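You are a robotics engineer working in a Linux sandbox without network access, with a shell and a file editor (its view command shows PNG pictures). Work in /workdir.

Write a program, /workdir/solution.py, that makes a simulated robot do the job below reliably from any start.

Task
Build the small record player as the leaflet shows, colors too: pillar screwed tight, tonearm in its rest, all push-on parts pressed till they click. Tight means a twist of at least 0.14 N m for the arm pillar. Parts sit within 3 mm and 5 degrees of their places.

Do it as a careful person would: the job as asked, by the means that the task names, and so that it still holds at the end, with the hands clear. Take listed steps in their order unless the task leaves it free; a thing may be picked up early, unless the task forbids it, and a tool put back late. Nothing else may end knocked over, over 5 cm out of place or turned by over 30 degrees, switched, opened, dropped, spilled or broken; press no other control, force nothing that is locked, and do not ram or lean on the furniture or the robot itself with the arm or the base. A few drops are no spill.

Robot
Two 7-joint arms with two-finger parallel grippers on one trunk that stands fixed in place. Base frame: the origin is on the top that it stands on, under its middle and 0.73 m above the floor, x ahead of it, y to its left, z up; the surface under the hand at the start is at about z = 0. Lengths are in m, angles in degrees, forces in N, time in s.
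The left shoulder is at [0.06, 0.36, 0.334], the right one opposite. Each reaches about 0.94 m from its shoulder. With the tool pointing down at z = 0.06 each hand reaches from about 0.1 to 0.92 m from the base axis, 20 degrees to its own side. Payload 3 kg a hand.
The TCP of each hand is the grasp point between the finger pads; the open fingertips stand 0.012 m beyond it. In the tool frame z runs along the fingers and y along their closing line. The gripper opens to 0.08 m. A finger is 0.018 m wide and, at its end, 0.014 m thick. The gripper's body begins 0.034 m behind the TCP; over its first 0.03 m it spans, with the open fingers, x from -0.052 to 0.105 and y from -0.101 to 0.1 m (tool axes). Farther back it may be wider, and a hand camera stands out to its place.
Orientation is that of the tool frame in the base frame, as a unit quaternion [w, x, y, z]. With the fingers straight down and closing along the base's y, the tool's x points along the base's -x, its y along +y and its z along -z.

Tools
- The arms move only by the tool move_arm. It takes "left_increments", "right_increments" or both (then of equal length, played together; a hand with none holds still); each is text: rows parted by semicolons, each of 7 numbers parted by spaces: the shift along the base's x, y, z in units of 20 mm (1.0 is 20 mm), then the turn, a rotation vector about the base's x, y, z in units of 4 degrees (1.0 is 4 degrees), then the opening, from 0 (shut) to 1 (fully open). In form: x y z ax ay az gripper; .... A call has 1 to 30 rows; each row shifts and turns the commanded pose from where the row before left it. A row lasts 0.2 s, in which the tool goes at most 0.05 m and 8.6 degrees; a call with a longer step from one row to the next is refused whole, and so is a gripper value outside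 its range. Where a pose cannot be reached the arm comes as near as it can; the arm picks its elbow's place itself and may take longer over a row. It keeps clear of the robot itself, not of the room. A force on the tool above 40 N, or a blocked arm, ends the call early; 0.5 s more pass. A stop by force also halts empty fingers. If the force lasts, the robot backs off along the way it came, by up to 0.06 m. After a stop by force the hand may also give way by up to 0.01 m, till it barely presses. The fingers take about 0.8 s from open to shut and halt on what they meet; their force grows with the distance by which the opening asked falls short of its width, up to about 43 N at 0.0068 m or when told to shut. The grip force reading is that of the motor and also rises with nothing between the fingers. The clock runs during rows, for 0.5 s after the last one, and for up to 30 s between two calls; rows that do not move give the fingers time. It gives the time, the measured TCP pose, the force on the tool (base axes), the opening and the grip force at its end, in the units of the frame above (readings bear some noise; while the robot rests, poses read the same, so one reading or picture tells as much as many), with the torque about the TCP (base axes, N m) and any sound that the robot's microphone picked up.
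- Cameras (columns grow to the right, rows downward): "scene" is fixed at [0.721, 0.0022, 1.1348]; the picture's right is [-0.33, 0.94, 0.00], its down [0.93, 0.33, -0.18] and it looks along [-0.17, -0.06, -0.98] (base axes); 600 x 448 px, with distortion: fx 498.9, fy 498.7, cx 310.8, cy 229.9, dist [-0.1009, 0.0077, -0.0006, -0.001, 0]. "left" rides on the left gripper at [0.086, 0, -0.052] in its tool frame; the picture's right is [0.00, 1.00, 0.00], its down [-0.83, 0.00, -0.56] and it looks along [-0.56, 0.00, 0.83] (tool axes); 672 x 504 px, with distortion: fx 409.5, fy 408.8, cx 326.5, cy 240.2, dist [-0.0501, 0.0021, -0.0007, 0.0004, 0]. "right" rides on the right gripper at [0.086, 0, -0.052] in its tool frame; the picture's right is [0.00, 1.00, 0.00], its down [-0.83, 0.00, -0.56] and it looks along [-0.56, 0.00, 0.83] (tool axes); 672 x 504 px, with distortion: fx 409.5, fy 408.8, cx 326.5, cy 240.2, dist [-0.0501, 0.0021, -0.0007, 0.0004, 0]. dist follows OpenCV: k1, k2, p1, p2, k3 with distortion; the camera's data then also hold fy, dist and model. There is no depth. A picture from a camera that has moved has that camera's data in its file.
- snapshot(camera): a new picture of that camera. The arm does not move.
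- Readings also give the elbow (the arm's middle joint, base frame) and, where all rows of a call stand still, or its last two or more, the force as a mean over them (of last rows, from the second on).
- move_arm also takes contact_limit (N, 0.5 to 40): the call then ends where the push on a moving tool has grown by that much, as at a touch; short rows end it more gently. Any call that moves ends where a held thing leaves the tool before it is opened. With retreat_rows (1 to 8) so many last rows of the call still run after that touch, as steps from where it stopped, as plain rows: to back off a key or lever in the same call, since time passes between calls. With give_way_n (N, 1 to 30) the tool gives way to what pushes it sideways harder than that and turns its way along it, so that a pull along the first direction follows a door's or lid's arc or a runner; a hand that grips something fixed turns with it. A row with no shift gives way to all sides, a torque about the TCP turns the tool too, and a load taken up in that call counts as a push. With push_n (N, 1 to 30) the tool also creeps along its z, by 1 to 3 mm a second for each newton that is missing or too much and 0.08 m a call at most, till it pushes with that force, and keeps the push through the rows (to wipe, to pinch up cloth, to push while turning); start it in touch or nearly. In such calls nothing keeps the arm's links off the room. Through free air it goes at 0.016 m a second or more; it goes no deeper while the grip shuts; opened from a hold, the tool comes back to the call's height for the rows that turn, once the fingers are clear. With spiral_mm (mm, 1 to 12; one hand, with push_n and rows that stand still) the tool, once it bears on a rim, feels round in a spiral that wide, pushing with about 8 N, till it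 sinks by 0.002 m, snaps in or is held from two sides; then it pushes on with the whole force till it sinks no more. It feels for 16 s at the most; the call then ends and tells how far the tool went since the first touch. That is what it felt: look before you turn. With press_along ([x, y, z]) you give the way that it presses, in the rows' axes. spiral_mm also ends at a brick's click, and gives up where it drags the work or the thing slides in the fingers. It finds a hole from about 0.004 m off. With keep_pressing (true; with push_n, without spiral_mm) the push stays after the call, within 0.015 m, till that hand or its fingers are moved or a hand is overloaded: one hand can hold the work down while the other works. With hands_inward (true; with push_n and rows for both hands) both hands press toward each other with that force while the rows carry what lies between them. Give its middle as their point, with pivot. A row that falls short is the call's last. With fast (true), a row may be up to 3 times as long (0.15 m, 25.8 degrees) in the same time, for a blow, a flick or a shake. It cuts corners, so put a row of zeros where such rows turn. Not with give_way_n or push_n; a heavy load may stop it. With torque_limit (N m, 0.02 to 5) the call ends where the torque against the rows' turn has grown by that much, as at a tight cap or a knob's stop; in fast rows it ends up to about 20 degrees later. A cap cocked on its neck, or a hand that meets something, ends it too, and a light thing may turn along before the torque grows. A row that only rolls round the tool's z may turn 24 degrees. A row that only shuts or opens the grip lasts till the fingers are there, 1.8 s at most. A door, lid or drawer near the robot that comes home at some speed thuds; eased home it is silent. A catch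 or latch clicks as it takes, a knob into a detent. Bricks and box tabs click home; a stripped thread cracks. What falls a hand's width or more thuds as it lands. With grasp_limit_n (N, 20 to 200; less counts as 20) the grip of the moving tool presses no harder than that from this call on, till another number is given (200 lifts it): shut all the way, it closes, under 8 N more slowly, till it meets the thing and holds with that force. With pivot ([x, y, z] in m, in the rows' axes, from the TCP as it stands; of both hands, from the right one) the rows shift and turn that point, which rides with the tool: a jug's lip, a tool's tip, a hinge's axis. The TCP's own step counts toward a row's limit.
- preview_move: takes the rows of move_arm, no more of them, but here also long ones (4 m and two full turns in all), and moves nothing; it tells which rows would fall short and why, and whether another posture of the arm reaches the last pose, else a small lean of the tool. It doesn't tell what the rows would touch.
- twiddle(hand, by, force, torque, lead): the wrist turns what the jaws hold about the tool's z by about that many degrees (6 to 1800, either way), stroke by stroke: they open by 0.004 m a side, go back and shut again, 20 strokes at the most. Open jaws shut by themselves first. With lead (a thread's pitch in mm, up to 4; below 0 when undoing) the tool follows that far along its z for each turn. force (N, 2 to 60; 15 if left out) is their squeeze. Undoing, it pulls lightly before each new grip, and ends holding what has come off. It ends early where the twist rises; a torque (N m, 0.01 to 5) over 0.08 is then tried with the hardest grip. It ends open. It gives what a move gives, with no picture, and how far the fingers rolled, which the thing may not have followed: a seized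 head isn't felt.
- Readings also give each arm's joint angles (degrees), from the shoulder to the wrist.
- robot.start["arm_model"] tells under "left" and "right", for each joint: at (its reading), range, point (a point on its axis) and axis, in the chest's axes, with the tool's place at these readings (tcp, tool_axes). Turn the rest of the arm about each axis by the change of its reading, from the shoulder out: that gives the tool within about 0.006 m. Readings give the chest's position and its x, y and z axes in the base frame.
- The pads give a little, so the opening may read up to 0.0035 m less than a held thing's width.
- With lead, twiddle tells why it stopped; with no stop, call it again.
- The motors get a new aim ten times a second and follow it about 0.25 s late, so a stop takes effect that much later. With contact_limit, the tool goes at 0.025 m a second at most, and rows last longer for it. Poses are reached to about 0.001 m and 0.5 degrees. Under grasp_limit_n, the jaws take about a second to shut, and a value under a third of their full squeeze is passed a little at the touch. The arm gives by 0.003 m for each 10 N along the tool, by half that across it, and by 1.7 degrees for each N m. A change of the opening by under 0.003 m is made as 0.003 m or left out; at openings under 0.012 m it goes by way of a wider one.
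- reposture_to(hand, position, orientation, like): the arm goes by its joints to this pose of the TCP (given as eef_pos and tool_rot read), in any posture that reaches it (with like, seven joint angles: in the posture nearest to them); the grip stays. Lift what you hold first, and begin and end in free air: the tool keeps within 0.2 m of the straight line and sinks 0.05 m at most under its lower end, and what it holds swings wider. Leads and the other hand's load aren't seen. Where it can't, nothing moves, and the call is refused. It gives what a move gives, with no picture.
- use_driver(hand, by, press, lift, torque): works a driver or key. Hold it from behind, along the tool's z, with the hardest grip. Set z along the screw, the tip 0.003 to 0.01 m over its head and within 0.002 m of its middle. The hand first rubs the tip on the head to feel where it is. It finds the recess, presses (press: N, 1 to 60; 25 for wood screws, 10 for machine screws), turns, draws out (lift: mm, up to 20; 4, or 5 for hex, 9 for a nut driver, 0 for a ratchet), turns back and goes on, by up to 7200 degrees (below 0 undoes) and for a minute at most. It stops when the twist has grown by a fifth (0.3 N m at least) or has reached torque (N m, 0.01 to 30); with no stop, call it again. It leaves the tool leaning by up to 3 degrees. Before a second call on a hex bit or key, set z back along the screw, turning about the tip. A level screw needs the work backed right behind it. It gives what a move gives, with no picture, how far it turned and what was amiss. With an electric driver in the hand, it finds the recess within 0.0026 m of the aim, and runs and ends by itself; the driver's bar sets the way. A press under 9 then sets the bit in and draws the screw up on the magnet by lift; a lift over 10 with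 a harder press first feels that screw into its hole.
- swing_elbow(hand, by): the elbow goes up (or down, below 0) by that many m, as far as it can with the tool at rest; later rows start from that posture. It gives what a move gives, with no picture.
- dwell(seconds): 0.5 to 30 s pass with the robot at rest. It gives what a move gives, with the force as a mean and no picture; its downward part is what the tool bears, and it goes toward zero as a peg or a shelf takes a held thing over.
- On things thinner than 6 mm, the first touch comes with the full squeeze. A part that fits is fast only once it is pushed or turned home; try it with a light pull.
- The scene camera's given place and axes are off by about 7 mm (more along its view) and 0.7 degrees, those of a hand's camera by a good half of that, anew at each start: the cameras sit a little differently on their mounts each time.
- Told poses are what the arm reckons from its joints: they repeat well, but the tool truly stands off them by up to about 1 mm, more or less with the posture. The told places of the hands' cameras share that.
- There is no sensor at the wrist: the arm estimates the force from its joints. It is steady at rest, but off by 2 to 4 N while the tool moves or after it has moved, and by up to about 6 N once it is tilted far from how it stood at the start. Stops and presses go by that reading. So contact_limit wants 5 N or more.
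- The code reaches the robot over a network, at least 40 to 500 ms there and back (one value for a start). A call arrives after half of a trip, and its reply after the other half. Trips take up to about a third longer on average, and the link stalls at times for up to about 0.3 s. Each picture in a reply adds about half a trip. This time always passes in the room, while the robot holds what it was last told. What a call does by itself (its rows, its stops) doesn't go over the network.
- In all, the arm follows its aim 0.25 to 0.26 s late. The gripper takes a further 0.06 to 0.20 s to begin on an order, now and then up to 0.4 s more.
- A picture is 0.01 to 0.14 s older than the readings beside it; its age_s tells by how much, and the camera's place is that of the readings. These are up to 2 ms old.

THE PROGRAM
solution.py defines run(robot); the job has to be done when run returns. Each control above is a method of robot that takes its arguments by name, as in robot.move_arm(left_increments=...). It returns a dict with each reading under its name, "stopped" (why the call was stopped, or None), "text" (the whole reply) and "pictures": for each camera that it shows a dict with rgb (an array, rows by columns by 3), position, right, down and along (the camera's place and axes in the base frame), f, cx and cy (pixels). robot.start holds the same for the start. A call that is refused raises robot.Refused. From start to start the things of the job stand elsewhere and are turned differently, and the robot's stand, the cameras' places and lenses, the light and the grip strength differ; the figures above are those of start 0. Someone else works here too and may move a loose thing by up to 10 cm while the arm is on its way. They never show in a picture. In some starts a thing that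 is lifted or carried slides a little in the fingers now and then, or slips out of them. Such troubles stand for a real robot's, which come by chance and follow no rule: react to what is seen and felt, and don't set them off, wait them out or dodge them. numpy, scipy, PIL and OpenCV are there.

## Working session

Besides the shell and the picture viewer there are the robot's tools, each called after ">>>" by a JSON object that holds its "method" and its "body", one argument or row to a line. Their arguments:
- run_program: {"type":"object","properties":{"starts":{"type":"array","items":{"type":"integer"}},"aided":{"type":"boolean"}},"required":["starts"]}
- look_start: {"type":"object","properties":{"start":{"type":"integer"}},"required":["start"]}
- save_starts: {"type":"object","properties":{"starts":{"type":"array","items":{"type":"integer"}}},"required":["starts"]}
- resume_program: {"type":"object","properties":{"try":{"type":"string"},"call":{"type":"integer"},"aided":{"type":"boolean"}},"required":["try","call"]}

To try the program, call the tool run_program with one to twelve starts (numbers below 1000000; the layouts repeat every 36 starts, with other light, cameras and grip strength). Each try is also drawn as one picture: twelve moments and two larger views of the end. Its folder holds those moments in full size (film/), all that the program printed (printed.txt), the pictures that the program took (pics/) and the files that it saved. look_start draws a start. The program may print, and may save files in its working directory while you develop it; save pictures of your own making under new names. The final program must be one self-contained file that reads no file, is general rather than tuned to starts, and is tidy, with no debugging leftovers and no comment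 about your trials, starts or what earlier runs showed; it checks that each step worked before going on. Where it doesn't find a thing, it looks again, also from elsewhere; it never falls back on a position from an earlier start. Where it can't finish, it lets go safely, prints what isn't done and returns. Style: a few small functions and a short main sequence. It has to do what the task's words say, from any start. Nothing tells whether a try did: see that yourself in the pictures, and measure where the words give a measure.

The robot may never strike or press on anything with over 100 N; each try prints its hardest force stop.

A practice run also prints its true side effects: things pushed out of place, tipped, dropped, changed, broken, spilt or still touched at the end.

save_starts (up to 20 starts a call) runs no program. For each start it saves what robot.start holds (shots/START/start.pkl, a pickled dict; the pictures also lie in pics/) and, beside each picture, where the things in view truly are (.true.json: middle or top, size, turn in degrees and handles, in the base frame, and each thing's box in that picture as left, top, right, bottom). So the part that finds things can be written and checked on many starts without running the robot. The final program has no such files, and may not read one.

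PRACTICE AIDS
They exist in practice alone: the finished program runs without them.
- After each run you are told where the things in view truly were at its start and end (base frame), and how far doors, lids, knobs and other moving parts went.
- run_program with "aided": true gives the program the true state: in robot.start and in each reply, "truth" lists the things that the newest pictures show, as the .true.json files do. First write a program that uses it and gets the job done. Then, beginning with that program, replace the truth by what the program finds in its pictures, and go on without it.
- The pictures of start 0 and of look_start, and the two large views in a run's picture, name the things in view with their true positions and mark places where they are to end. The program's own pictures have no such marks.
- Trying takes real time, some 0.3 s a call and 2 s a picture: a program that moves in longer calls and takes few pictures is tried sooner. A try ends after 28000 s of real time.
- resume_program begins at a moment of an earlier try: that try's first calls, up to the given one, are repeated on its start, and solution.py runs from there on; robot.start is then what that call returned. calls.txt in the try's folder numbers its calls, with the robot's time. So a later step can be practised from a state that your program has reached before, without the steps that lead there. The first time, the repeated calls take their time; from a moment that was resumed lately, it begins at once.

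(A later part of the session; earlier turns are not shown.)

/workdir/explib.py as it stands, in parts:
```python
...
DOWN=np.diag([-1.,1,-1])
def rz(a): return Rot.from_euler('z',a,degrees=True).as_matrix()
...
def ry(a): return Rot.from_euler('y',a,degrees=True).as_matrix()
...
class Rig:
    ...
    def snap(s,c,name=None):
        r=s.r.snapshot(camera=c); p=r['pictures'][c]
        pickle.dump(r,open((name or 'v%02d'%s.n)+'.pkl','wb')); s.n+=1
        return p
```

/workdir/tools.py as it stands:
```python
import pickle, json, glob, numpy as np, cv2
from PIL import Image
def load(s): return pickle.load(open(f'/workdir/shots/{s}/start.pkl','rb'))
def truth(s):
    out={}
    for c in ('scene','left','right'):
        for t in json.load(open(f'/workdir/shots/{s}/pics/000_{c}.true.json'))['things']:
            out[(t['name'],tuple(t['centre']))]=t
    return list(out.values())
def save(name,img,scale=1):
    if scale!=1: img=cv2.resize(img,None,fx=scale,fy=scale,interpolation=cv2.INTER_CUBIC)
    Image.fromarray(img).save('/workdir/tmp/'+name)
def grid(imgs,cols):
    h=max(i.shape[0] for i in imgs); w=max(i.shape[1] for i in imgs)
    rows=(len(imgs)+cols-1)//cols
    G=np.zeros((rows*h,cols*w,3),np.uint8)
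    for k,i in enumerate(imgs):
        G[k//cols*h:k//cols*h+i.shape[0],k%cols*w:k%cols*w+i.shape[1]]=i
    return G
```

>>> {"method": "run_program", "body": {
  "starts": [0],
  "aided": true
}}

```text
start 0: the program ran to its end; ended at 19 s after 18 calls; force stops 0; side effects: rp leaflet is still touched; picture: runs/004_start0/film.png
truly, at the start (base frame, m): idler wheel middle [0.608, -0.34, 0.014], turned 90.0 degrees; bearing bush middle [0.609, -0.425, 0.02], turned 50.0 degrees; player platter middle [0.389, -0.347, 0.031], turned 90.0 degrees; record weight middle [0.652, -0.255, 0.018], turned -91.0 degrees; kit tonearm middle [0.397, 0.172, 0.02], turned 90.0 degrees; counterweight middle [0.635, 0.34, 0.016], turned -65.0 degrees; speaker unit middle [0.416, 0.357, 0.02], turned -27.0 degrees; motor pulley middle [0.646, -0.398, 0.016], turned -144.0 degrees; arm pillar middle [0.613, 0.011, 0.023], turned 57.0 degrees; arm rest middle [0.489, 0.37, 0.008], turned 68.0 degrees; pivot cap middle [0.547, 0.237, 0.016], turned -33.0 degrees; speaker grille middle [0.576, 0.366, 0.015], turned -99.0 degrees; ribbed knob middle [0.591, 0.177, 0.019], turned 77.0 degrees; ribbed knob middle [0.356, 0.231, 0.019], turned 133.0 degrees; player plinth middle [0.466, -0.05, 0.058], turned 90.0 degrees; brown project board middle [0.481, -0.05, 0.012], turned 90.0 degrees
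truly, at the end (base frame, m): idler wheel middle [0.608, -0.34, 0.014], turned 90.0 degrees; bearing bush middle [0.609, -0.425, 0.02], turned 50.0 degrees; player platter middle [0.389, -0.347, 0.031], turned 90.0 degrees; record weight middle [0.652, -0.255, 0.018], turned -91.0 degrees; kit tonearm middle [0.397, 0.172, 0.02], turned 90.0 degrees; counterweight middle [0.635, 0.34, 0.016], turned -65.0 degrees; speaker unit middle [0.416, 0.357, 0.02], turned -27.0 degrees; motor pulley middle [0.646, -0.398, 0.016], turned -144.0 degrees; idler cap middle [0.402, -0.461, 0.006], turned 35.0 degrees; arm pillar middle [0.614, 0.011, 0.023], turned 57.0 degrees; arm rest middle [0.489, 0.37, 0.008], turned 68.0 degrees; pivot cap middle [0.547, 0.237, 0.016], turned -33.0 degrees; speaker grille middle [0.576, 0.366, 0.015], turned -99.0 degrees; ribbed knob middle [0.591, 0.177, 0.019], turned 77.0 degrees; ribbed knob middle [0.356, 0.231, 0.019], turned 133.0 degrees; address label middle [0.36, -0.56, 0.077], turned 90.0 degrees
nded pose is now the measured one
time_s: 6.5
left_eef_pos: [0.4986, 0.1482, 0.3305]
left_tool_rot: [0.016, 0.952, -0.304, 0.013]
left_wrist_force: [-0.1, -1.2, -0.1]
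left_wrist_torque: [0.15, -0.2, -0.01]
left_gripper_width: 0.0801
left_finger_force: 0.1
left_joint angles: [-79.4, -91.5, 62.2, 124.4, 77.3, 113.7, 118.9]
left_elbow: [0.0741, 0.0351, 0.3641]
left hand out of reach, approached as far as the arm can: row 8 (row 8: joint 2, 7 at its end (1 is at the shoulder); short by 0.001 m and 8.0 degrees)
right_eef_pos: [0.5369, -0.2641, 0.3015]
right_tool_rot: [-0.001, -0.001, 1.0, 0.0]
right_wrist_force: [0.0, 0.6, 0.6]
right_wrist_torque: [-0.2, -0.1, -0.1]
right_gripper_width: 0.0801
right_finger_force: 0.0
right_joint angles: [6.0, -8.4, 5.3, 133.0, 0.9, 55.5, 10.6]
right_elbow: [0.094, -0.349, 0.659]
left joints allow a turn about the tool's z of: [360.0, 0.0]
the left upper arm leant on something, up to 106 N
chest position: [-0.0001, 0.0002, 0.334]
chest axes: [[1.0, 0.0, 0.0002], [0.0, 1.0, 0.0], [-0.0002, 0.0, 1.0]]
hardest press of base, trunk or arm so far: 98 N
stops so far: 1
stopped in row 9 (left hand): the arm was blocked (upper arm on something outside); the commanded pose is now the measured one
stopped stopped in row 2 (left hand): the arm was blocked (upper arm on something outside); the commanded pose is now the measured one
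[0.4974, 0.1462, 0.3346] [-79.5, -91.7, 61.5, 124.4, 77.8, 114.5, 119.0]
stopped stopped in row 2 (left hand): the arm was blocked (upper arm on something outside); the commanded pose is now the measured one
[0.4889, 0.1449, 0.3473] [-79.1, -91.5, 59.6, 124.8, 77.0, 115.9, 118.8]
stopped stopped in row 2 (left hand): the arm was blocked (upper arm on something outside); the commanded pose is now the measured one
[0.48, 0.1427, 0.3585] [-79.1, -92.5, 57.5, 125.0, 76.7, 118.1, 118.6]
stopped stopped in row 2 (left hand): the arm was blocked (upper arm on something outside); the commanded pose is now the measured one
[0.4786, 0.1418, 0.3586] [-79.6, -93.7, 56.9, 125.2, 77.7, 119.3, 118.8]
stopped stopped in row 2 (left hand): the arm was blocked (upper arm on something outside); the commanded pose is now the measured one
[0.4674, 0.1377, 0.3693] [-79.3, -94.6, 54.7, 125.5, 77.2, 121.5, 118.6]
stopped stopped in row 2 (left hand): the arm was blocked (upper arm on something outside); the commanded pose is now the measured one
[0.4664, 0.1354, 0.3705] [-79.7, -95.5, 54.1, 125.5, 78.0, 122.5, 118.6]
29.961803436279297
```

```bash
cd /workdir; ls . runs runs/004_start0; cat runs/004_start0/calls.txt | cut -c1-200 | head -20; head -c 2500 runs/004_start0/printed.txt; python3 -c "
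from tools import *
for i in (0,36,72,1,37,73):
    print(i,[(t['name'][:9],t['centre']) for t in truth(i) if t['name'] in ('player plinth','idler wheel','arm pillar')], load(i)['left_eef_pos'])
for i in range(36):
    s=load(i)
    print(i,[(t['centre'],t['yaw']) for t in truth(i) if 'plinth' in t['name']],s['left_eef_pos'],s['right_eef_pos'],s['pictures']['scene']['position'],s['pictures']['scene']['rgb'].shape,s['pictures']['left']['rgb'].shape,s['pictures']['left']['f'],s['chest position'])
"
```

```text
.:
exp1.py
explib.py
pics
runs
shots
solution.py
start0
tmp
tools.py

runs:
002_start1
004_start0

runs/004_start0:
calls.txt
film
film.png
pics
printed.txt
solution.py
v00.pkl
v01.pkl
v02.pkl
v03.pkl
v04.pkl
v05.pkl
1 3.1 s move_arm
2 6.5 s move_arm
3 7.4 s move_arm
4 7.5 s snapshot
5 9.1 s move_arm
6 9.2 s snapshot
7 11.0 s move_arm
8 12.6 s move_arm
9 12.7 s snapshot
10 13.6 s move_arm
11 14.6 s move_arm
12 14.7 s snapshot
13 15.5 s move_arm
14 17.2 s move_arm
15 17.2 s snapshot
16 18.1 s move_arm
17 19.0 s move_arm
18 19.1 s snapshot
dict_keys(['idler wheel', 'bearing bush', 'player platter', 'record weight', 'kit tonearm', 'counterweight', 'speaker unit', 'motor pulley', 'arm pillar', 'arm rest', 'pivot cap', 'speaker grille', 'ribbed knob', 'player plinth', 'brown project board'])
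time_s: 3.1
left_eef_pos: [0.5005, 0.1507, 0.32]
left_tool_rot: [0.001, 0.708, -0.706, -0.001]
left_wrist_force: [-1.5, 0.2, -0.3]
left_wrist_torque: [-0.15, -0.25, 0.31]
left_gripper_width: 0.0801
left_finger_force: 0.1
left_joint angles: [-0.1, -10.2, 24.6, 131.0, 5.0, 58.5, 111.7]
left_elbow: [0.0779, 0.3261, 0.658]
right_eef_pos: [0.537, -0.2642, 0.3013]
right_tool_rot: [-0.001, -0.001, 1.0, 0.0]
right_wrist_force: [-0.1, 0.0, -0.1]
right_wrist_torque: [0.01, -0.02, 0.0]
right_gripper_width: 0.0801
right_finger_force: 0.0
right_joint angles: [6.0, -8.4, 5.3, 133.0, 0.9, 55.5, 10.6]
right_elbow: [0.094, -0.349, 0.659]
left joints allow a turn about the tool's z of: [320.0, -10.0]
chest position: [-0.0, 0.0002, 0.334]
chest axes: [[1.0, 0.0, 0.0], [0.0, 1.0, 0.0], [0.0, 0.0, 1.0]] dict_keys(['stopped', 'text', 'time_s', 'left_eef_pos', 'left_tool_rot', 'left_wrist_force', 'left_wrist_torque', 'left_gripper_width', 'left_finger_force', 'left_joint angles', 'left_elbow', 'right_eef_pos', 'right_tool_rot', 'right_wrist_force', 'right_wrist_torque', 'right_gripper_width', 'right_finger_force', 'right_joint angles', 'right_elbow', "left joints allow a turn about the tool's z of", 'chest position', 'chest axes', 'truth', 'pictures']) dict_keys([])
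stopped stopped in row 9 (left hand): the arm was blocked (upper arm on something outside); the commanded pose is now the measured one
time_s: 6.5
left_eef_pos: [0.4986, 0.1482, 0.3305]
left_tool_rot: [0.016, 0.952, -0.304, 0.013]
left_wrist_force: [-0.1, -1.2, -0.1]
left_wrist_torque: [0.15, -0.2, -0.01]
left_gripper_width: 0.0801
left_finger_force: 0.1
left_joint angles: [-79.4, -91.5, 62.2, 124.4, 77.3, 113.7, 118.9]
left_elbow: [0.0741, 0.0351, 0.3641]
left hand out of reach, approached as far as the arm can: row 8 (row 8: joint 2, 7 at its end (1 is at the shoulder); short by 0.001 m and 8.0 degrees)
right_eef_pos: [0.5369, -0.2641, 0.3015]
right_tool_rot: [-0.001, -0.001, 1.0, 0.0]
right_wrist_force: [0.0, 0.6, 0.6]
right_wrist_torque: [-0.2, -0.1, -0.1]
right_gripper_width: 0.0801
right_finger_force: 0.0
right_joint angles: [6.0, -8.4, 5.3, 133.0, 0.9, 55.5, 10.6]
right_elbow: [0.094, -0.349, 0.659]
left joints allow a turn about the tool's z of: [360.0, 0.0]
t0 [('idler whe', [0.608, -0.34, 0.014]), ('arm pilla', [0.613, 0.011, 0.023]), ('player pl', [0.466, -0.05, 0.058])] [0.4705, 0.2667, 0.3132]
36 [('idler whe', [0.608, -0.34, 0.014]), ('arm pilla', [0.613, 0.011, 0.023]), ('player pl', [0.466, -0.05, 0.058])] [0.4783, 0.2185, 0.2746]
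72 [('idler whe', [0.608, -0.34, 0.014]), ('arm pilla', [0.613, 0.011, 0.023]), ('player pl', [0.466, -0.05, 0.058])] [0.5217, 0.2852, 0.3702]
1 [('idler whe', [0.526, -0.315, 0.014]), ('arm pilla', [0.385, -0.071, 0.023]), ('player pl', [0.516, -0.1, 0.058])] [0.5121, 0.1953, 0.3027]
37 [('idler whe', [0.526, -0.315, 0.014]), ('arm pilla', [0.385, -0.071, 0.023]), ('player pl', [0.516, -0.1, 0.058])] [0.5453, 0.103, 0.3017]
73 [('idler whe', [0.526, -0.315, 0.014]), ('arm pilla', [0.385, -0.071, 0.023]), ('player pl', [0.516, -0.1, 0.058])] [0.5498, 0.1923, 0.2929]
0 [([0.466, -0.05, 0.058], 90.0)] [0.4705, 0.2667, 0.3132] [0.537, -0.2642, 0.3013] [0.721  0.0022 1.1348] (448, 600, 3) (504, 672, 3) 409.5 [-0.0, 0.0002, 0.334]
1 [([0.516, -0.1, 0.058], 90.0)] [0.5121, 0.1953, 0.3027] [0.5786, -0.279, 0.2691] [ 0.8634 -0.0597  1.1593] (448, 600, 3) (504, 672, 3) 409.5 [-0.0001, 0.0001, 0.334]
2 [([0.516, 0.0, 0.058], 90.0)] [0.5346, 0.2568, 0.3404] [0.5312, -0.2323, 0.2807] [1.0346 0.7216 0.7464] (448, 600, 3) (504, 672, 3) 409.5 [-0.0, 0.0001, 0.334]
3 [([0.516, 0.0, 0.058], 90.0)] [0.5796, 0.2628, 0.3225] [0.5722, -0.2219, 0.2855] [0.7986 0.0575 1.131 ] (448, 600, 3) (504, 672, 3) 409.5 [0.0001, -0.0001, 0.3339]
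4 [([0.516, 0.0, 0.058], 90.0)] [0.5165, 0.3507, 0.3026] [0.5357, -0.1073, 0.3285] [1.0319 0.6666 0.7629] (448, 600, 3) (504, 672, 3) 409.5 [0.0, -0.0001, 0.3339]
5 [] [0.6165, 0.1669, 0.2957] [0.4379, -0.2878, 0.3387] [ 0.9365 -0.1594  1.0973] (448, 600, 3) (504, 672, 3) 409.5 [0.0, 0.0, 0.334]
6 [([0.566, 0.05, 0.058], 90.0)] [0.518, 0.4048, 0.2642] [0.5387, -0.0931, 0.2812] [0.8973 0.0787 1.1403] (448, 600, 3) (504, 672, 3) 409.5 [0.0001, -0.0002, 0.334]
7 [([0.516, 0.0, 0.058], 90.0)] [0.5568, 0.2308, 0.3356] [0.4865, -0.2103, 0.3] [0.9325 0.1062 1.1181] (448, 600, 3) (504, 672, 3) 409.5 [-0.0, -0.0001, 0.3341]
8 [([0.516, 0.05, 0.058], 90.0)] [0.5227, 0.4266, 0.2995] [0.5428, -0.1371, 0.2783] [0.9618 0.8948 0.7081] (448, 600, 3) (504, 672, 3) 409.5 [-0.0001, -0.0001, 0.3339]
9 [([0.516, 0.0, 0.058], 90.0)] [0.5461, 0.2214, 0.3614] [0.5397, -0.2444, 0.3558] [1.1257 0.7846 1.147 ] (448, 600, 3) (504, 672, 3) 409.5 [-0.0001, 0.0001, 0.3341]
10 [([0.516, 0.05, 0.058], 90.0)] [0.4153, 0.3905, 0.3683] [0.5536, -0.0904, 0.3305] [0.9464 0.7338 0.7283] (448, 600, 3) (504, 672, 3) 409.5 [0.0001, -0.0, 0.3339]
11 [([0.516, 0.0, 0.058], 90.0)] [0.5434, 0.3112, 0.3663] [0.5961, -0.1537, 0.3231] [0.8091 0.0891 1.1414] (448, 600, 3) (504, 672, 3) 409.5 [0.0001, -0.0, 0.334]
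12 [([0.516, 0.0, 0.058], 90.0)] [0.5984, 0.3323, 0.3152] [0.5324, -0.2118, 0.3536] [ 0.8267 -0.056   1.1506] (448, 600, 3) (504, 672, 3) 409.5 [-0.0002, 0.0, 0.334]
13 [([0.516, 0.0, 0.058], 90.0)] [0.5432, 0.3836, 0.3321] [0.6509, -0.156, 0.2985] [1.108  0.5892 0.7589] (448, 600, 3) (504, 672, 3) 409.5 [0.0001, -0.0002, 0.334]
14 [([0.516, 0.0, 0.058], 90.0)] [0.5413, 0.2476, 0.2972] [0.5831, -0.1784, 0.3006] [ 0.9619 -0.077   1.0767] (448, 600, 3) (504, 672, 3) 409.5 [0.0001, -0.0001, 0.3341]
15 [([0.516, 0.05, 0.058], 90.0)] [0.5246, 0.3751, 0.2832] [0.5822, -0.1166, 0.3462] [1.001  0.0598 1.1519] (448, 600, 3) (504, 672, 3) 409.5 [-0.0, -0.0, 0.334]
16 [([0.516, -0.1, 0.058], 90.0)] [0.5109, 0.2726, 0.3358] [0.5498, -0.2324, 0.3462] [ 0.9279 -0.0123  1.1603] (448, 600, 3) (504, 672, 3) 409.5 [-0.0001, 0.0001, 0.3341]
17 [([0.566, 0.05, 0.058], 90.0)] [0.5574, 0.3467, 0.2826] [0.5877, -0.0863, 0.2824] [0.9998 0.0805 1.1169] (448, 600, 3) (504, 672, 3) 409.5 [-0.0, 0.0, 0.334]
18 [([0.516, 0.0, 0.058], 90.0)] [0.5135, 0.3567, 0.3644] [0.5925, -0.1519, 0.3191] [1.1349 0.6668 0.647 ] (448, 600, 3) (504, 672, 3) 409.5 [0.0, 0.0001, 0.3341]
19 [([0.516, 0.0, 0.058], 90.0)] [0.5265, 0.2634, 0.3171] [0.6127, -0.1562, 0.3016] [1.0896 0.6101 0.8741] (448, 600, 3) (504, 672, 3) 409.5 [0.0001, -0.0002, 0.3341]
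20 [([0.516, 0.0, 0.058], 90.0)] [0.5451, 0.3058, 0.2933] [0.5371, -0.1213, 0.3222] [0.9609 0.3479 1.4406] (448, 600, 3) (504, 672, 3) 409.5 [0.0002, -0.0, 0.334]
21 [([0.566, 0.05, 0.058], 90.0)] [0.4869, 0.3096, 0.3395] [0.6042, -0.0766, 0.3134] [0.8544 0.2972 1.1169] (448, 600, 3) (504, 672, 3) 409.5 [0.0, -0.0001, 0.334]
22 [([0.516, -0.1, 0.058], 90.0)] [0.5848, 0.2722, 0.3054] [0.6075, -0.2643, 0.2777] [ 1.4045 -0.8319  0.9131] (448, 600, 3) (504, 672, 3) 409.5 [-0.0001, -0.0003, 0.3342]
23 [([0.566, 0.1, 0.058], 90.0)] [0.5345, 0.3747, 0.3558] [0.5198, -0.0425, 0.3421] [ 1.1592 -0.4587  0.7527] (448, 600, 3) (504, 672, 3) 409.5 [0.0001, 0.0, 0.334]
24 [([0.566, 0.05, 0.058], 90.0)] [0.5009, 0.4724, 0.341] [0.4851, -0.0107, 0.2878] [1.0079 0.6206 0.9834] (448, 600, 3) (504, 672, 3) 409.5 [0.0, 0.0001, 0.3341]
25 [] [0.4611, 0.2423, 0.3024] [0.6331, -0.2408, 0.2634] [ 0.9857 -0.0248  1.0839] (448, 600, 3) (504, 672, 3) 409.5 [-0.0001, -0.0001, 0.334]
26 [([0.516, 0.0, 0.058], 90.0)] [0.5075, 0.3083, 0.2861] [0.5412, -0.1465, 0.2859] [0.92   0.9304 0.3312] (448, 600, 3) (504, 672, 3) 409.5 [0.0, 0.0002, 0.3339]
27 [([0.566, 0.05, 0.058], 90.0)] [0.5741, 0.3337, 0.2769] [0.5172, -0.1384, 0.2625] [1.3008 0.6049 0.6685] (448, 600, 3) (504, 672, 3) 409.5 [0.0, 0.0, 0.3341]
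28 [([0.516, 0.05, 0.058], 90.0)] [0.5936, 0.3193, 0.3658] [0.5547, -0.1094, 0.3285] [1.0004 0.1264 1.1158] (448, 600, 3) (504, 672, 3) 409.5 [-0.0, -0.0001, 0.3338]
29 [([0.516, 0.05, 0.058], 90.0)] [0.4876, 0.3408, 0.3062] [0.5635, -0.0601, 0.3304] [1.0071 0.69   0.8478] (448, 600, 3) (504, 672, 3) 409.5 [0.0001, -0.0, 0.3341]
30 [([0.516, 0.0, 0.058], 90.0)] [0.525, 0.3273, 0.3454] [0.5778, -0.1589, 0.3039] [0.8854 0.0448 1.0752] (448, 600, 3) (504, 672, 3) 409.5 [-0.0001, 0.0, 0.3341]
31 [([0.566, -0.15, 0.058], 90.0)] [0.6071, 0.2193, 0.3088] [0.6209, -0.2911, 0.3273] [ 0.9354 -0.8043  0.8189] (448, 600, 3) (504, 672, 3) 409.5 [0.0, 0.0001, 0.334]
32 [([0.516, -0.1, 0.058], 90.0)] [0.4976, 0.2366, 0.266] [0.5911, -0.3, 0.2933] [ 0.8076 -0.0134  1.1239] (448, 600, 3) (504, 672, 3) 409.5 [-0.0001, -0.0, 0.3339]
33 [([0.566, -0.05, 0.058], 90.0)] [0.5254, 0.2216, 0.3263] [0.4924, -0.2525, 0.2721] [ 0.8389 -0.0077  1.1534] (448, 600, 3) (504, 672, 3) 409.5 [-0.0, -0.0001, 0.3341]
34 [] [0.588, 0.1656, 0.3416] [0.6021, -0.3281, 0.3384] [ 1.2066 -0.811   0.4773] (448, 600, 3) (504, 672, 3) 409.5 [-0.0001, -0.0001, 0.3339]
35 [([0.516, 0.0, 0.058], 90.0)] [0.5195, 0.4255, 0.2637] [0.6264, -0.0649, 0.2825] [0.8941 0.0941 1.4343] (448, 600, 3) (504, 672, 3) 409.5 [-0.0003, -0.0002, 0.3341]
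```

View /workdir/runs/004_start0/film.png

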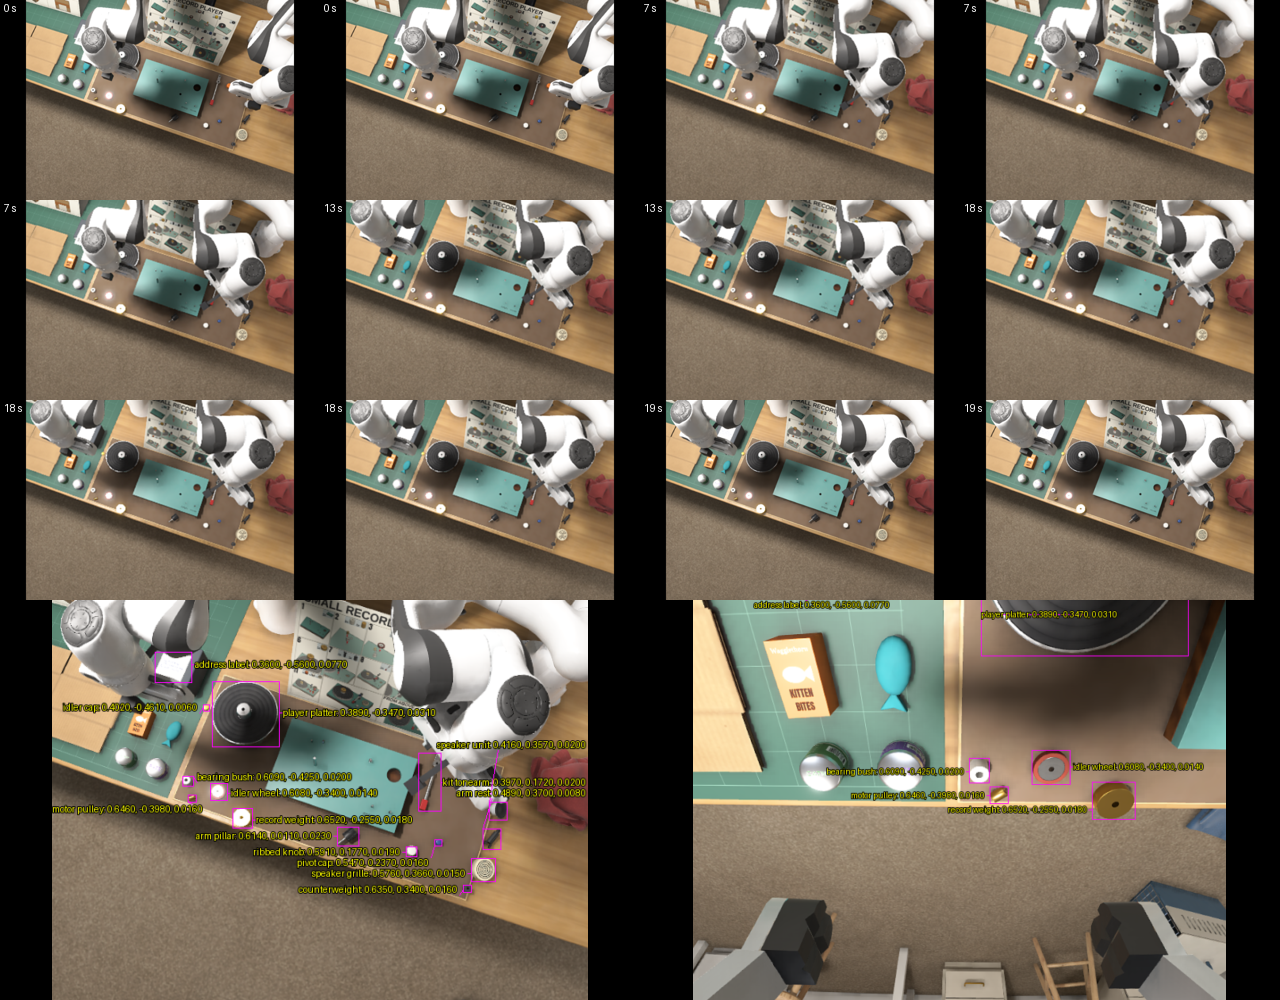

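```bash
cd /workdir; cat > exp1.py <<'E'
def run(robot):
    g=Rig(robot)
    def go(*a,**k):
        r=g.go(*a,**k)
        print(r[a[0]+'_eef_pos'],r[a[0]+'_joint angles'],r[a[0]+'_elbow'])
        if r['stopped']: raise SystemExit
    go('right',[0.5,-0.48,0.3])
    go('left',[0.5,0.15,0.32],rz(-90)@DOWN)
    go('left',[0.5,0.1,0.32],rz(-179)@DOWN)
    go('left',[0.46,-0.05,0.30],ry(10)@rz(180)@DOWN); g.snap('left')
    for y in (0.07,-0.05,-0.17):
      for x,z in ((0.36,0.28),(0.39,0.19)):
        go('left',[x,y,z],ry(15)@rz(180)@DOWN)
        g.snap('left')
    go('left',[0.5,0.1,0.32],rz(-179)@DOWN)
    go('left',[0.5,0.1,0.32],rz(-90)@DOWN)
    go('left',[0.42,0.0,0.25],DOWN); g.snap('left')
    go('left',[0.42,0.04,0.14],DOWN); g.snap('left')
    go('left',[0.40,-0.13,0.14],DOWN); g.snap('left')
    go('left',[0.42,0.3,0.14],DOWN); g.snap('left')
E
cat explib.py exp1.py > solution.py
```

```text
(no output)
```

>>> {"method": "run_program", "body": {
  "starts": [0]
}}

```text
start 0: the program ran to its end; ended at 37 s after 27 calls; force stops 0; side effects: none; picture: runs/005_start0/film.png
truly, at the start (base frame, m): idler wheel middle [0.608, -0.34, 0.014], turned 90.0 degrees; bearing bush middle [0.609, -0.425, 0.02], turned 50.0 degrees; player platter middle [0.389, -0.347, 0.031], turned 90.0 degrees; record weight middle [0.652, -0.255, 0.018], turned -91.0 degrees; kit tonearm middle [0.397, 0.172, 0.02], turned 90.0 degrees; counterweight middle [0.635, 0.34, 0.016], turned -65.0 degrees; speaker unit middle [0.416, 0.357, 0.02], turned -27.0 degrees; motor pulley middle [0.646, -0.398, 0.016], turned -144.0 degrees; arm pillar middle [0.613, 0.011, 0.023], turned 57.0 degrees; arm rest middle [0.489, 0.37, 0.008], turned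 68.0 degrees; pivot cap middle [0.547, 0.237, 0.016], turned -33.0 degrees; speaker grille middle [0.576, 0.366, 0.015], turned -99.0 degrees; ribbed knob middle [0.591, 0.177, 0.019], turned 77.0 degrees; ribbed knob middle [0.356, 0.231, 0.019], turned 133.0 degrees; player plinth middle [0.466, -0.05, 0.058], turned 90.0 degrees; brown project board middle [0.481, -0.05, 0.012], turned 90.0 degrees
truly, at the end (base frame, m): idler wheel middle [0.608, -0.34, 0.014], turned 90.0 degrees; bearing bush middle [0.609, -0.425, 0.02], turned 50.0 degrees; player platter middle [0.389, -0.347, 0.031], turned 90.0 degrees; record weight middle [0.652, -0.255, 0.018], turned -91.0 degrees; kit tonearm middle [0.397, 0.172, 0.02], turned 90.0 degrees; counterweight middle [0.635, 0.34, 0.016], turned -65.0 degrees; speaker unit middle [0.416, 0.357, 0.02], turned -27.0 degrees; motor pulley middle [0.646, -0.398, 0.016], turned -144.0 degrees; idler cap middle [0.402, -0.461, 0.006], turned 35.0 degrees; arm pillar middle [0.613, 0.011, 0.023], turned 57.0 degrees; arm rest middle [0.489, 0.37, 0.008], turned 68.0 degrees; pivot cap middle [0.547, 0.237, 0.016], turned -33.0 degrees; speaker grille middle [0.576, 0.366, 0.015], turned -99.0 degrees; ribbed knob middle [0.591, 0.177, 0.019], turned 77.0 degrees; ribbed knob middle [0.356, 0.231, 0.019], turned 133.0 degrees; address label middle [0.36, -0.56, 0.077], turned 90.0 degrees
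[0.4997, -0.4805, 0.3001] [-5.2, -13.7, -9.9, 138.6, -2.6, 55.1, -13.4] [0.0632, -0.375, 0.66]
[0.5003, 0.1504, 0.3207] [22.0, -9.4, 3.3, 131.1, 0.8, 58.3, -65.2] [0.0861, 0.3441, 0.6591]
[0.4999, 0.1001, 0.3188] [28.9, -5.4, 1.7, 126.9, 0.2, 58.5, -148.7] [0.1049, 0.3329, 0.6558]
[0.461, -0.0493, 0.3011] [35.0, 9.9, 9.1, 109.4, 5.5, 67.9, -138.0] [0.1628, 0.2723, 0.631]
[0.3602, 0.0693, 0.2796] [32.5, -12.4, 7.5, 138.7, 12.3, 65.4, -146.7] [0.0651, 0.344, 0.6598]
[0.3898, 0.0701, 0.1898] [31.5, 0.5, 7.0, 139.3, 11.4, 52.8, -149.6] [0.1268, 0.3071, 0.6491]
[0.3592, -0.0504, 0.2793] [37.0, 2.0, 13.3, 122.9, 12.0, 65.5, -135.7] [0.121, 0.29, 0.647]
[0.3902, -0.0492, 0.1898] [35.7, 12.7, 12.6, 123.5, 10.4, 54.5, -138.7] [0.1701, 0.259, 0.6249]
[0.3606, -0.1701, 0.2803] [44.8, 18.3, 13.6, 101.5, 9.0, 69.0, -125.8] [0.1711, 0.2229, 0.609]
[0.3901, -0.17, 0.1901] [43.4, 27.3, 13.1, 101.9, 7.5, 60.1, -128.7] [0.2038, 0.198, 0.5781]
[0.4989, 0.0986, 0.3197] [27.1, -5.3, 3.6, 126.7, 0.3, 58.9, -148.5] [0.1041, 0.3309, 0.656]
[0.5007, 0.1002, 0.319] [22.9, -5.4, 7.5, 127.0, 0.8, 58.2, -59.9] [0.1028, 0.33, 0.6561]
[0.4198, 0.0017, 0.2494] [26.4, -0.6, 18.3, 132.4, 0.7, 48.5, 44.3] [0.1149, 0.303, 0.6511]
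[0.4205, 0.0398, 0.1403] [24.9, 8.5, 16.2, 141.1, -4.9, 30.7, 45.0] [0.164, 0.286, 0.6349]
[0.3993, -0.1306, 0.1394] [41.1, 24.3, 14.6, 116.9, -9.7, 40.2, 62.3] [0.199, 0.2108, 0.5889]
[0.4211, 0.2995, 0.1412] [12.3, -8.1, -3.0, 162.4, -0.8, 25.7, 10.0] [0.0968, 0.3559, 0.658]
```

```bash
cd /workdir; cat >> tools.py <<'E'
def pk(run,n):
    r=pickle.load(open(glob.glob(f'/workdir/runs/{run}*/{n}.pkl')[0],'rb'))
    return list(r['pictures'].values())[0] if 'pictures' in r else r
E
python3 -c "
from tools import *
save('a.png',pk('005','v00')['rgb'],2)
save('b.png',grid([pk('005','v%02d'%i)['rgb'] for i in (5,3,1,6,4,2)],3))
save('c.png',grid([pk('005','v%02d'%i)['rgb'] for i in (7,8,9,10)],2))
"
```

```text
(no output)
```

View /workdir/tmp/a.png

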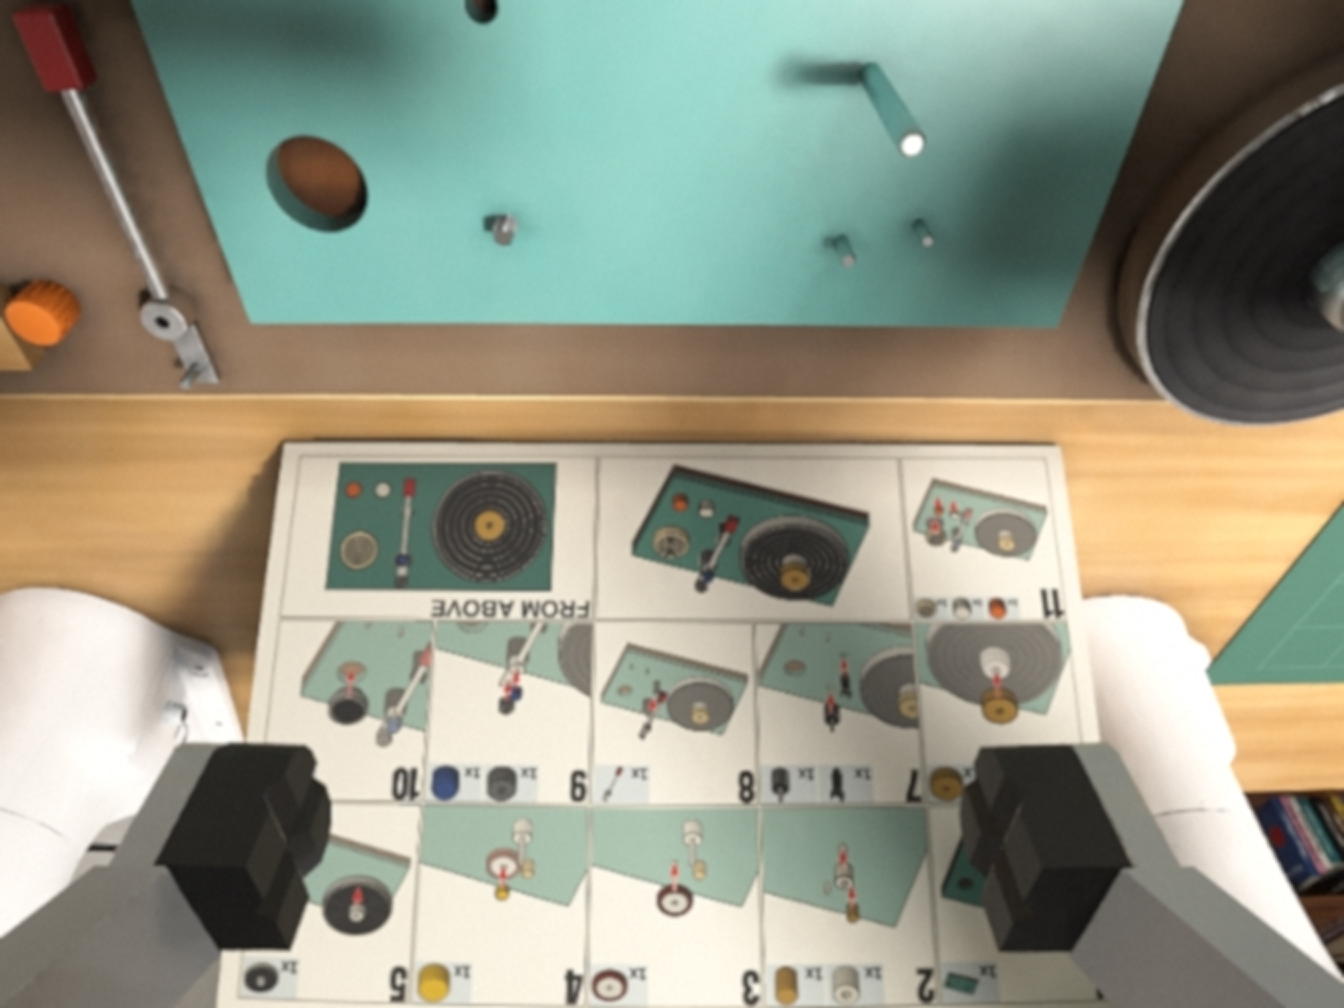

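View /workdir/tmp/b.png

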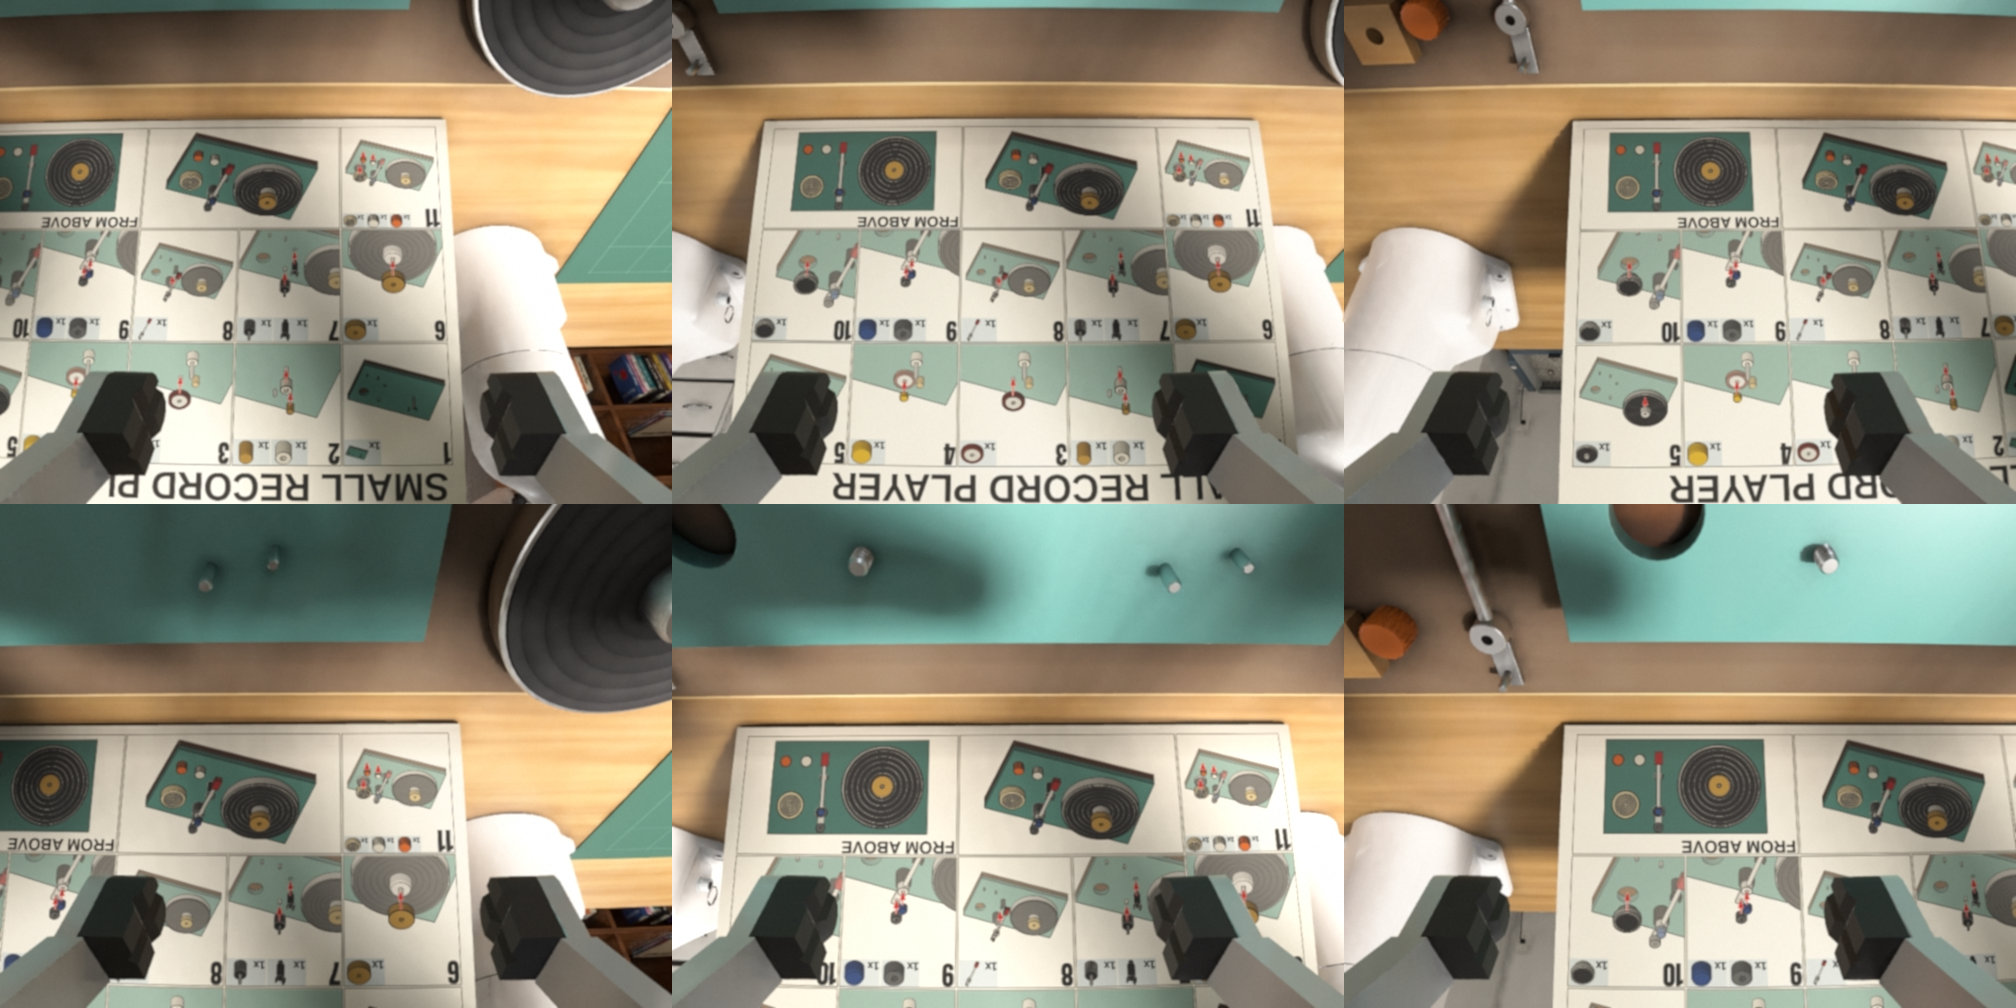

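View /workdir/tmp/c.png

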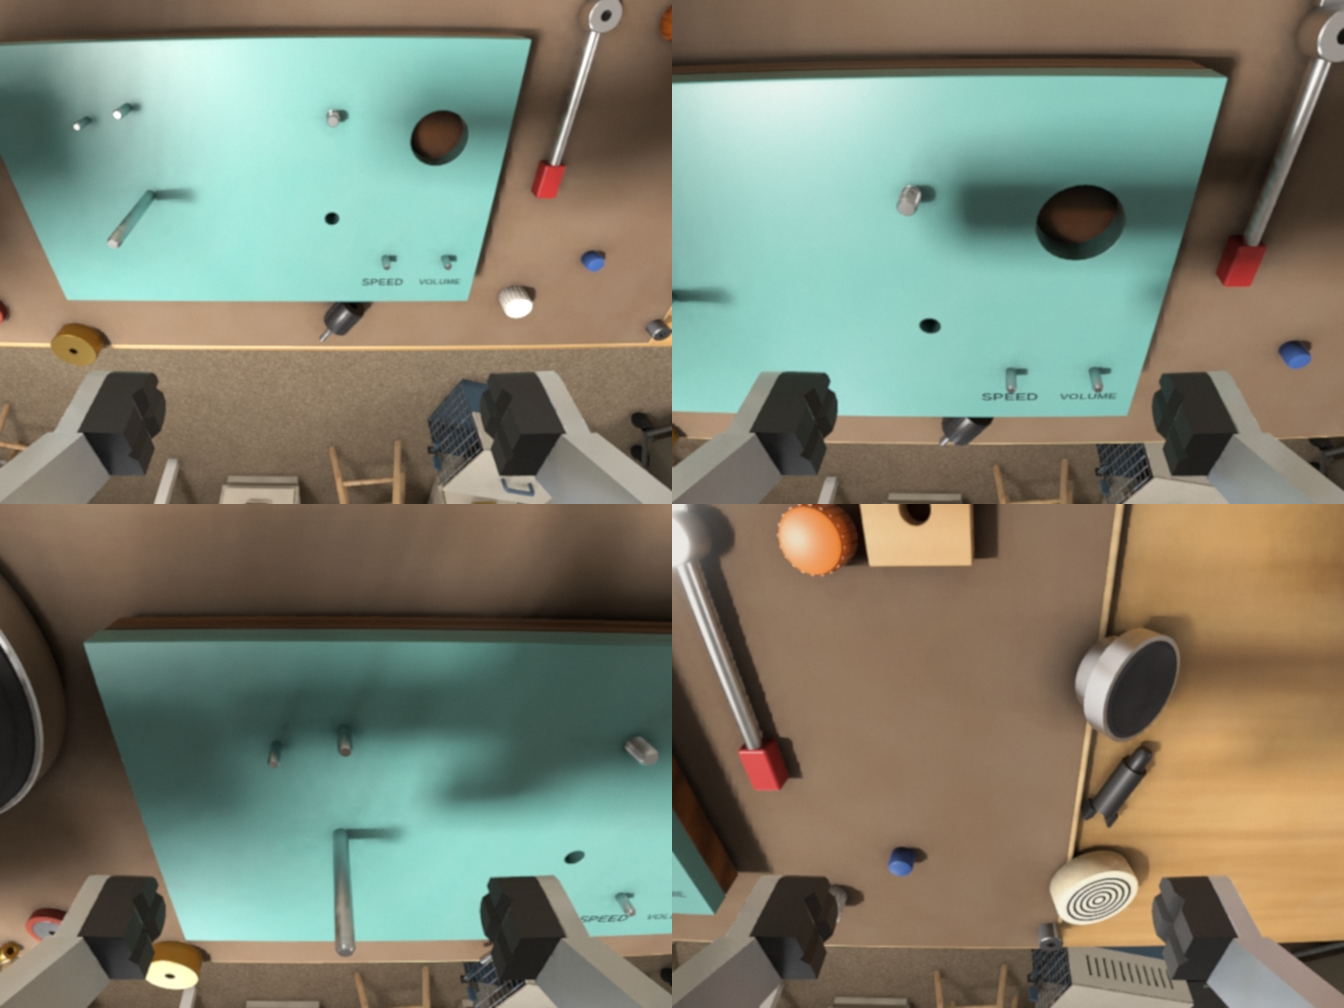

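```bash
cd /workdir; cat >> tools.py <<'E'
def proj(p,P):
    P=np.asarray(P,float)-p['position']
    x=P@p['right']/(P@p['along']); y=P@p['down']/(P@p['along'])
    k1,k2,p1,p2,k3=p['dist']; r2=x*x+y*y; f=1+k1*r2+k2*r2*r2
    return np.stack([p['cx']+p['f']*(x*f+2*p1*x*y+p2*(r2+2*x*x)),p['cy']+p['fy']*(y*f+p1*(r2+2*y*y)+2*p2*x*y)],-1)
def warp(p,o,u,v,w,h):
    a,b=np.meshgrid(np.arange(w),np.arange(h))
    uv=proj(p,np.array(o)+a[...,None]*np.array(u)+b[...,None]*np.array(v)).astype(np.float32)
    return cv2.remap(p['rgb'],uv[...,0],uv[...,1],cv2.INTER_CUBIC)
def plinth(i):
    for t in truth(i):
        if 'plinth' in t['name']: return np.array(t['centre'])
    return {5:np.array([0.516,-0.1,.058]),25:np.array([0.516,-0.05,.058]),34:np.array([0.516,-0.1,.058])}[i%36]
E
python3 -c "
from tools import *
p=pk('005','v03')['rgb'][::-1,::-1][30:390,60:610]
save('a.png',np.ascontiguousarray(p),3)
L=[]
for i in range(36):
    c=plinth(i); p=load(i)['pictures']['scene']
    im=warp(p,[c[0]-0.24,c[1]-0.0,0.1],[0,0.001,0],[0.0005,0,-0.00087],240,130)
    cv2.putText(im,str(i),(2,14),0,0.5,(255,0,0),1); L.append(im)
save('b.png',grid(L,6),1.2)
import collections
D=collections.defaultdict(list)
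for i in range(36):
    for t in truth(i): D[t['name']].append((i,t))
for n,l in D.items():
    P=np.array([np.array(t['centre'])-plinth(i) for i,t in l])
    print(n,P[:,:2].min(0).round(2),P[:,:2].max(0).round(2),[(i,t['tilt']) for i,t in l if t['tilt']!=(90 if n in('motor pulley','arm pillar','arm rest') else 0)])
"
```

```text
idler wheel [ 0.01 -0.38] [ 0.19 -0.01] []
bearing bush [-0.16 -0.41] [0.24 0.06] [(10, 10), (12, 22), (14, 22)]
player platter [-0.16 -0.34] [-0.03 -0.25] [(1, 4), (8, 6), (15, 5), (24, 4)]
record weight [-0.01 -0.4 ] [ 0.19 -0.02] [(34, 18)]
kit tonearm [-0.15 -0.08] [0.19 0.27] []
counterweight [-0.11  0.3 ] [0.23 0.49] [(18, 90)]
speaker unit [-0.16  0.31] [0.18 0.49] [(0, 35), (2, 62), (3, 21), (5, 62), (6, 24), (13, 18), (16, 27), (21, 27), (25, 24), (27, 21), (31, 27)]
motor pulley [-0.09 -0.43] [ 0.21 -0.04] [(1, 162), (13, 100), (35, 81)]
arm pillar [-0.15 -0.11] [0.19 0.32] []
arm rest [-0.22  0.28] [0.18 0.43] [(3, 87), (12, 87), (19, 72), (21, 75), (29, 73), (30, 87), (32, 87), (33, 87)]
pivot cap [-0.16  0.1 ] [0.21 0.38] []
speaker grille [-0.2   0.29] [0.18 0.49] [(0, 12), (2, 17), (4, 13), (6, 10), (7, 1), (9, 12), (13, 11), (18, 14), (21, 10), (22, 11), (23, 11), (24, 11), (28, 18), (33, 11)]
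ribbed knob [-0.18 -0.01] [0.2  0.42] [(13, 90)]
player plinth [0. 0.] [0. 0.] []
brown project board [0.01 0.  ] [0.02 0.  ] []
idler cap [-0.16 -0.41] [0.2  0.12] [(4, 169), (27, 41), (29, 47)]
small record player leaflet [-0.26 -0.09] [-0.26 -0.09] []
pate can [ 0.09 -0.46] [ 0.14 -0.42] []
```

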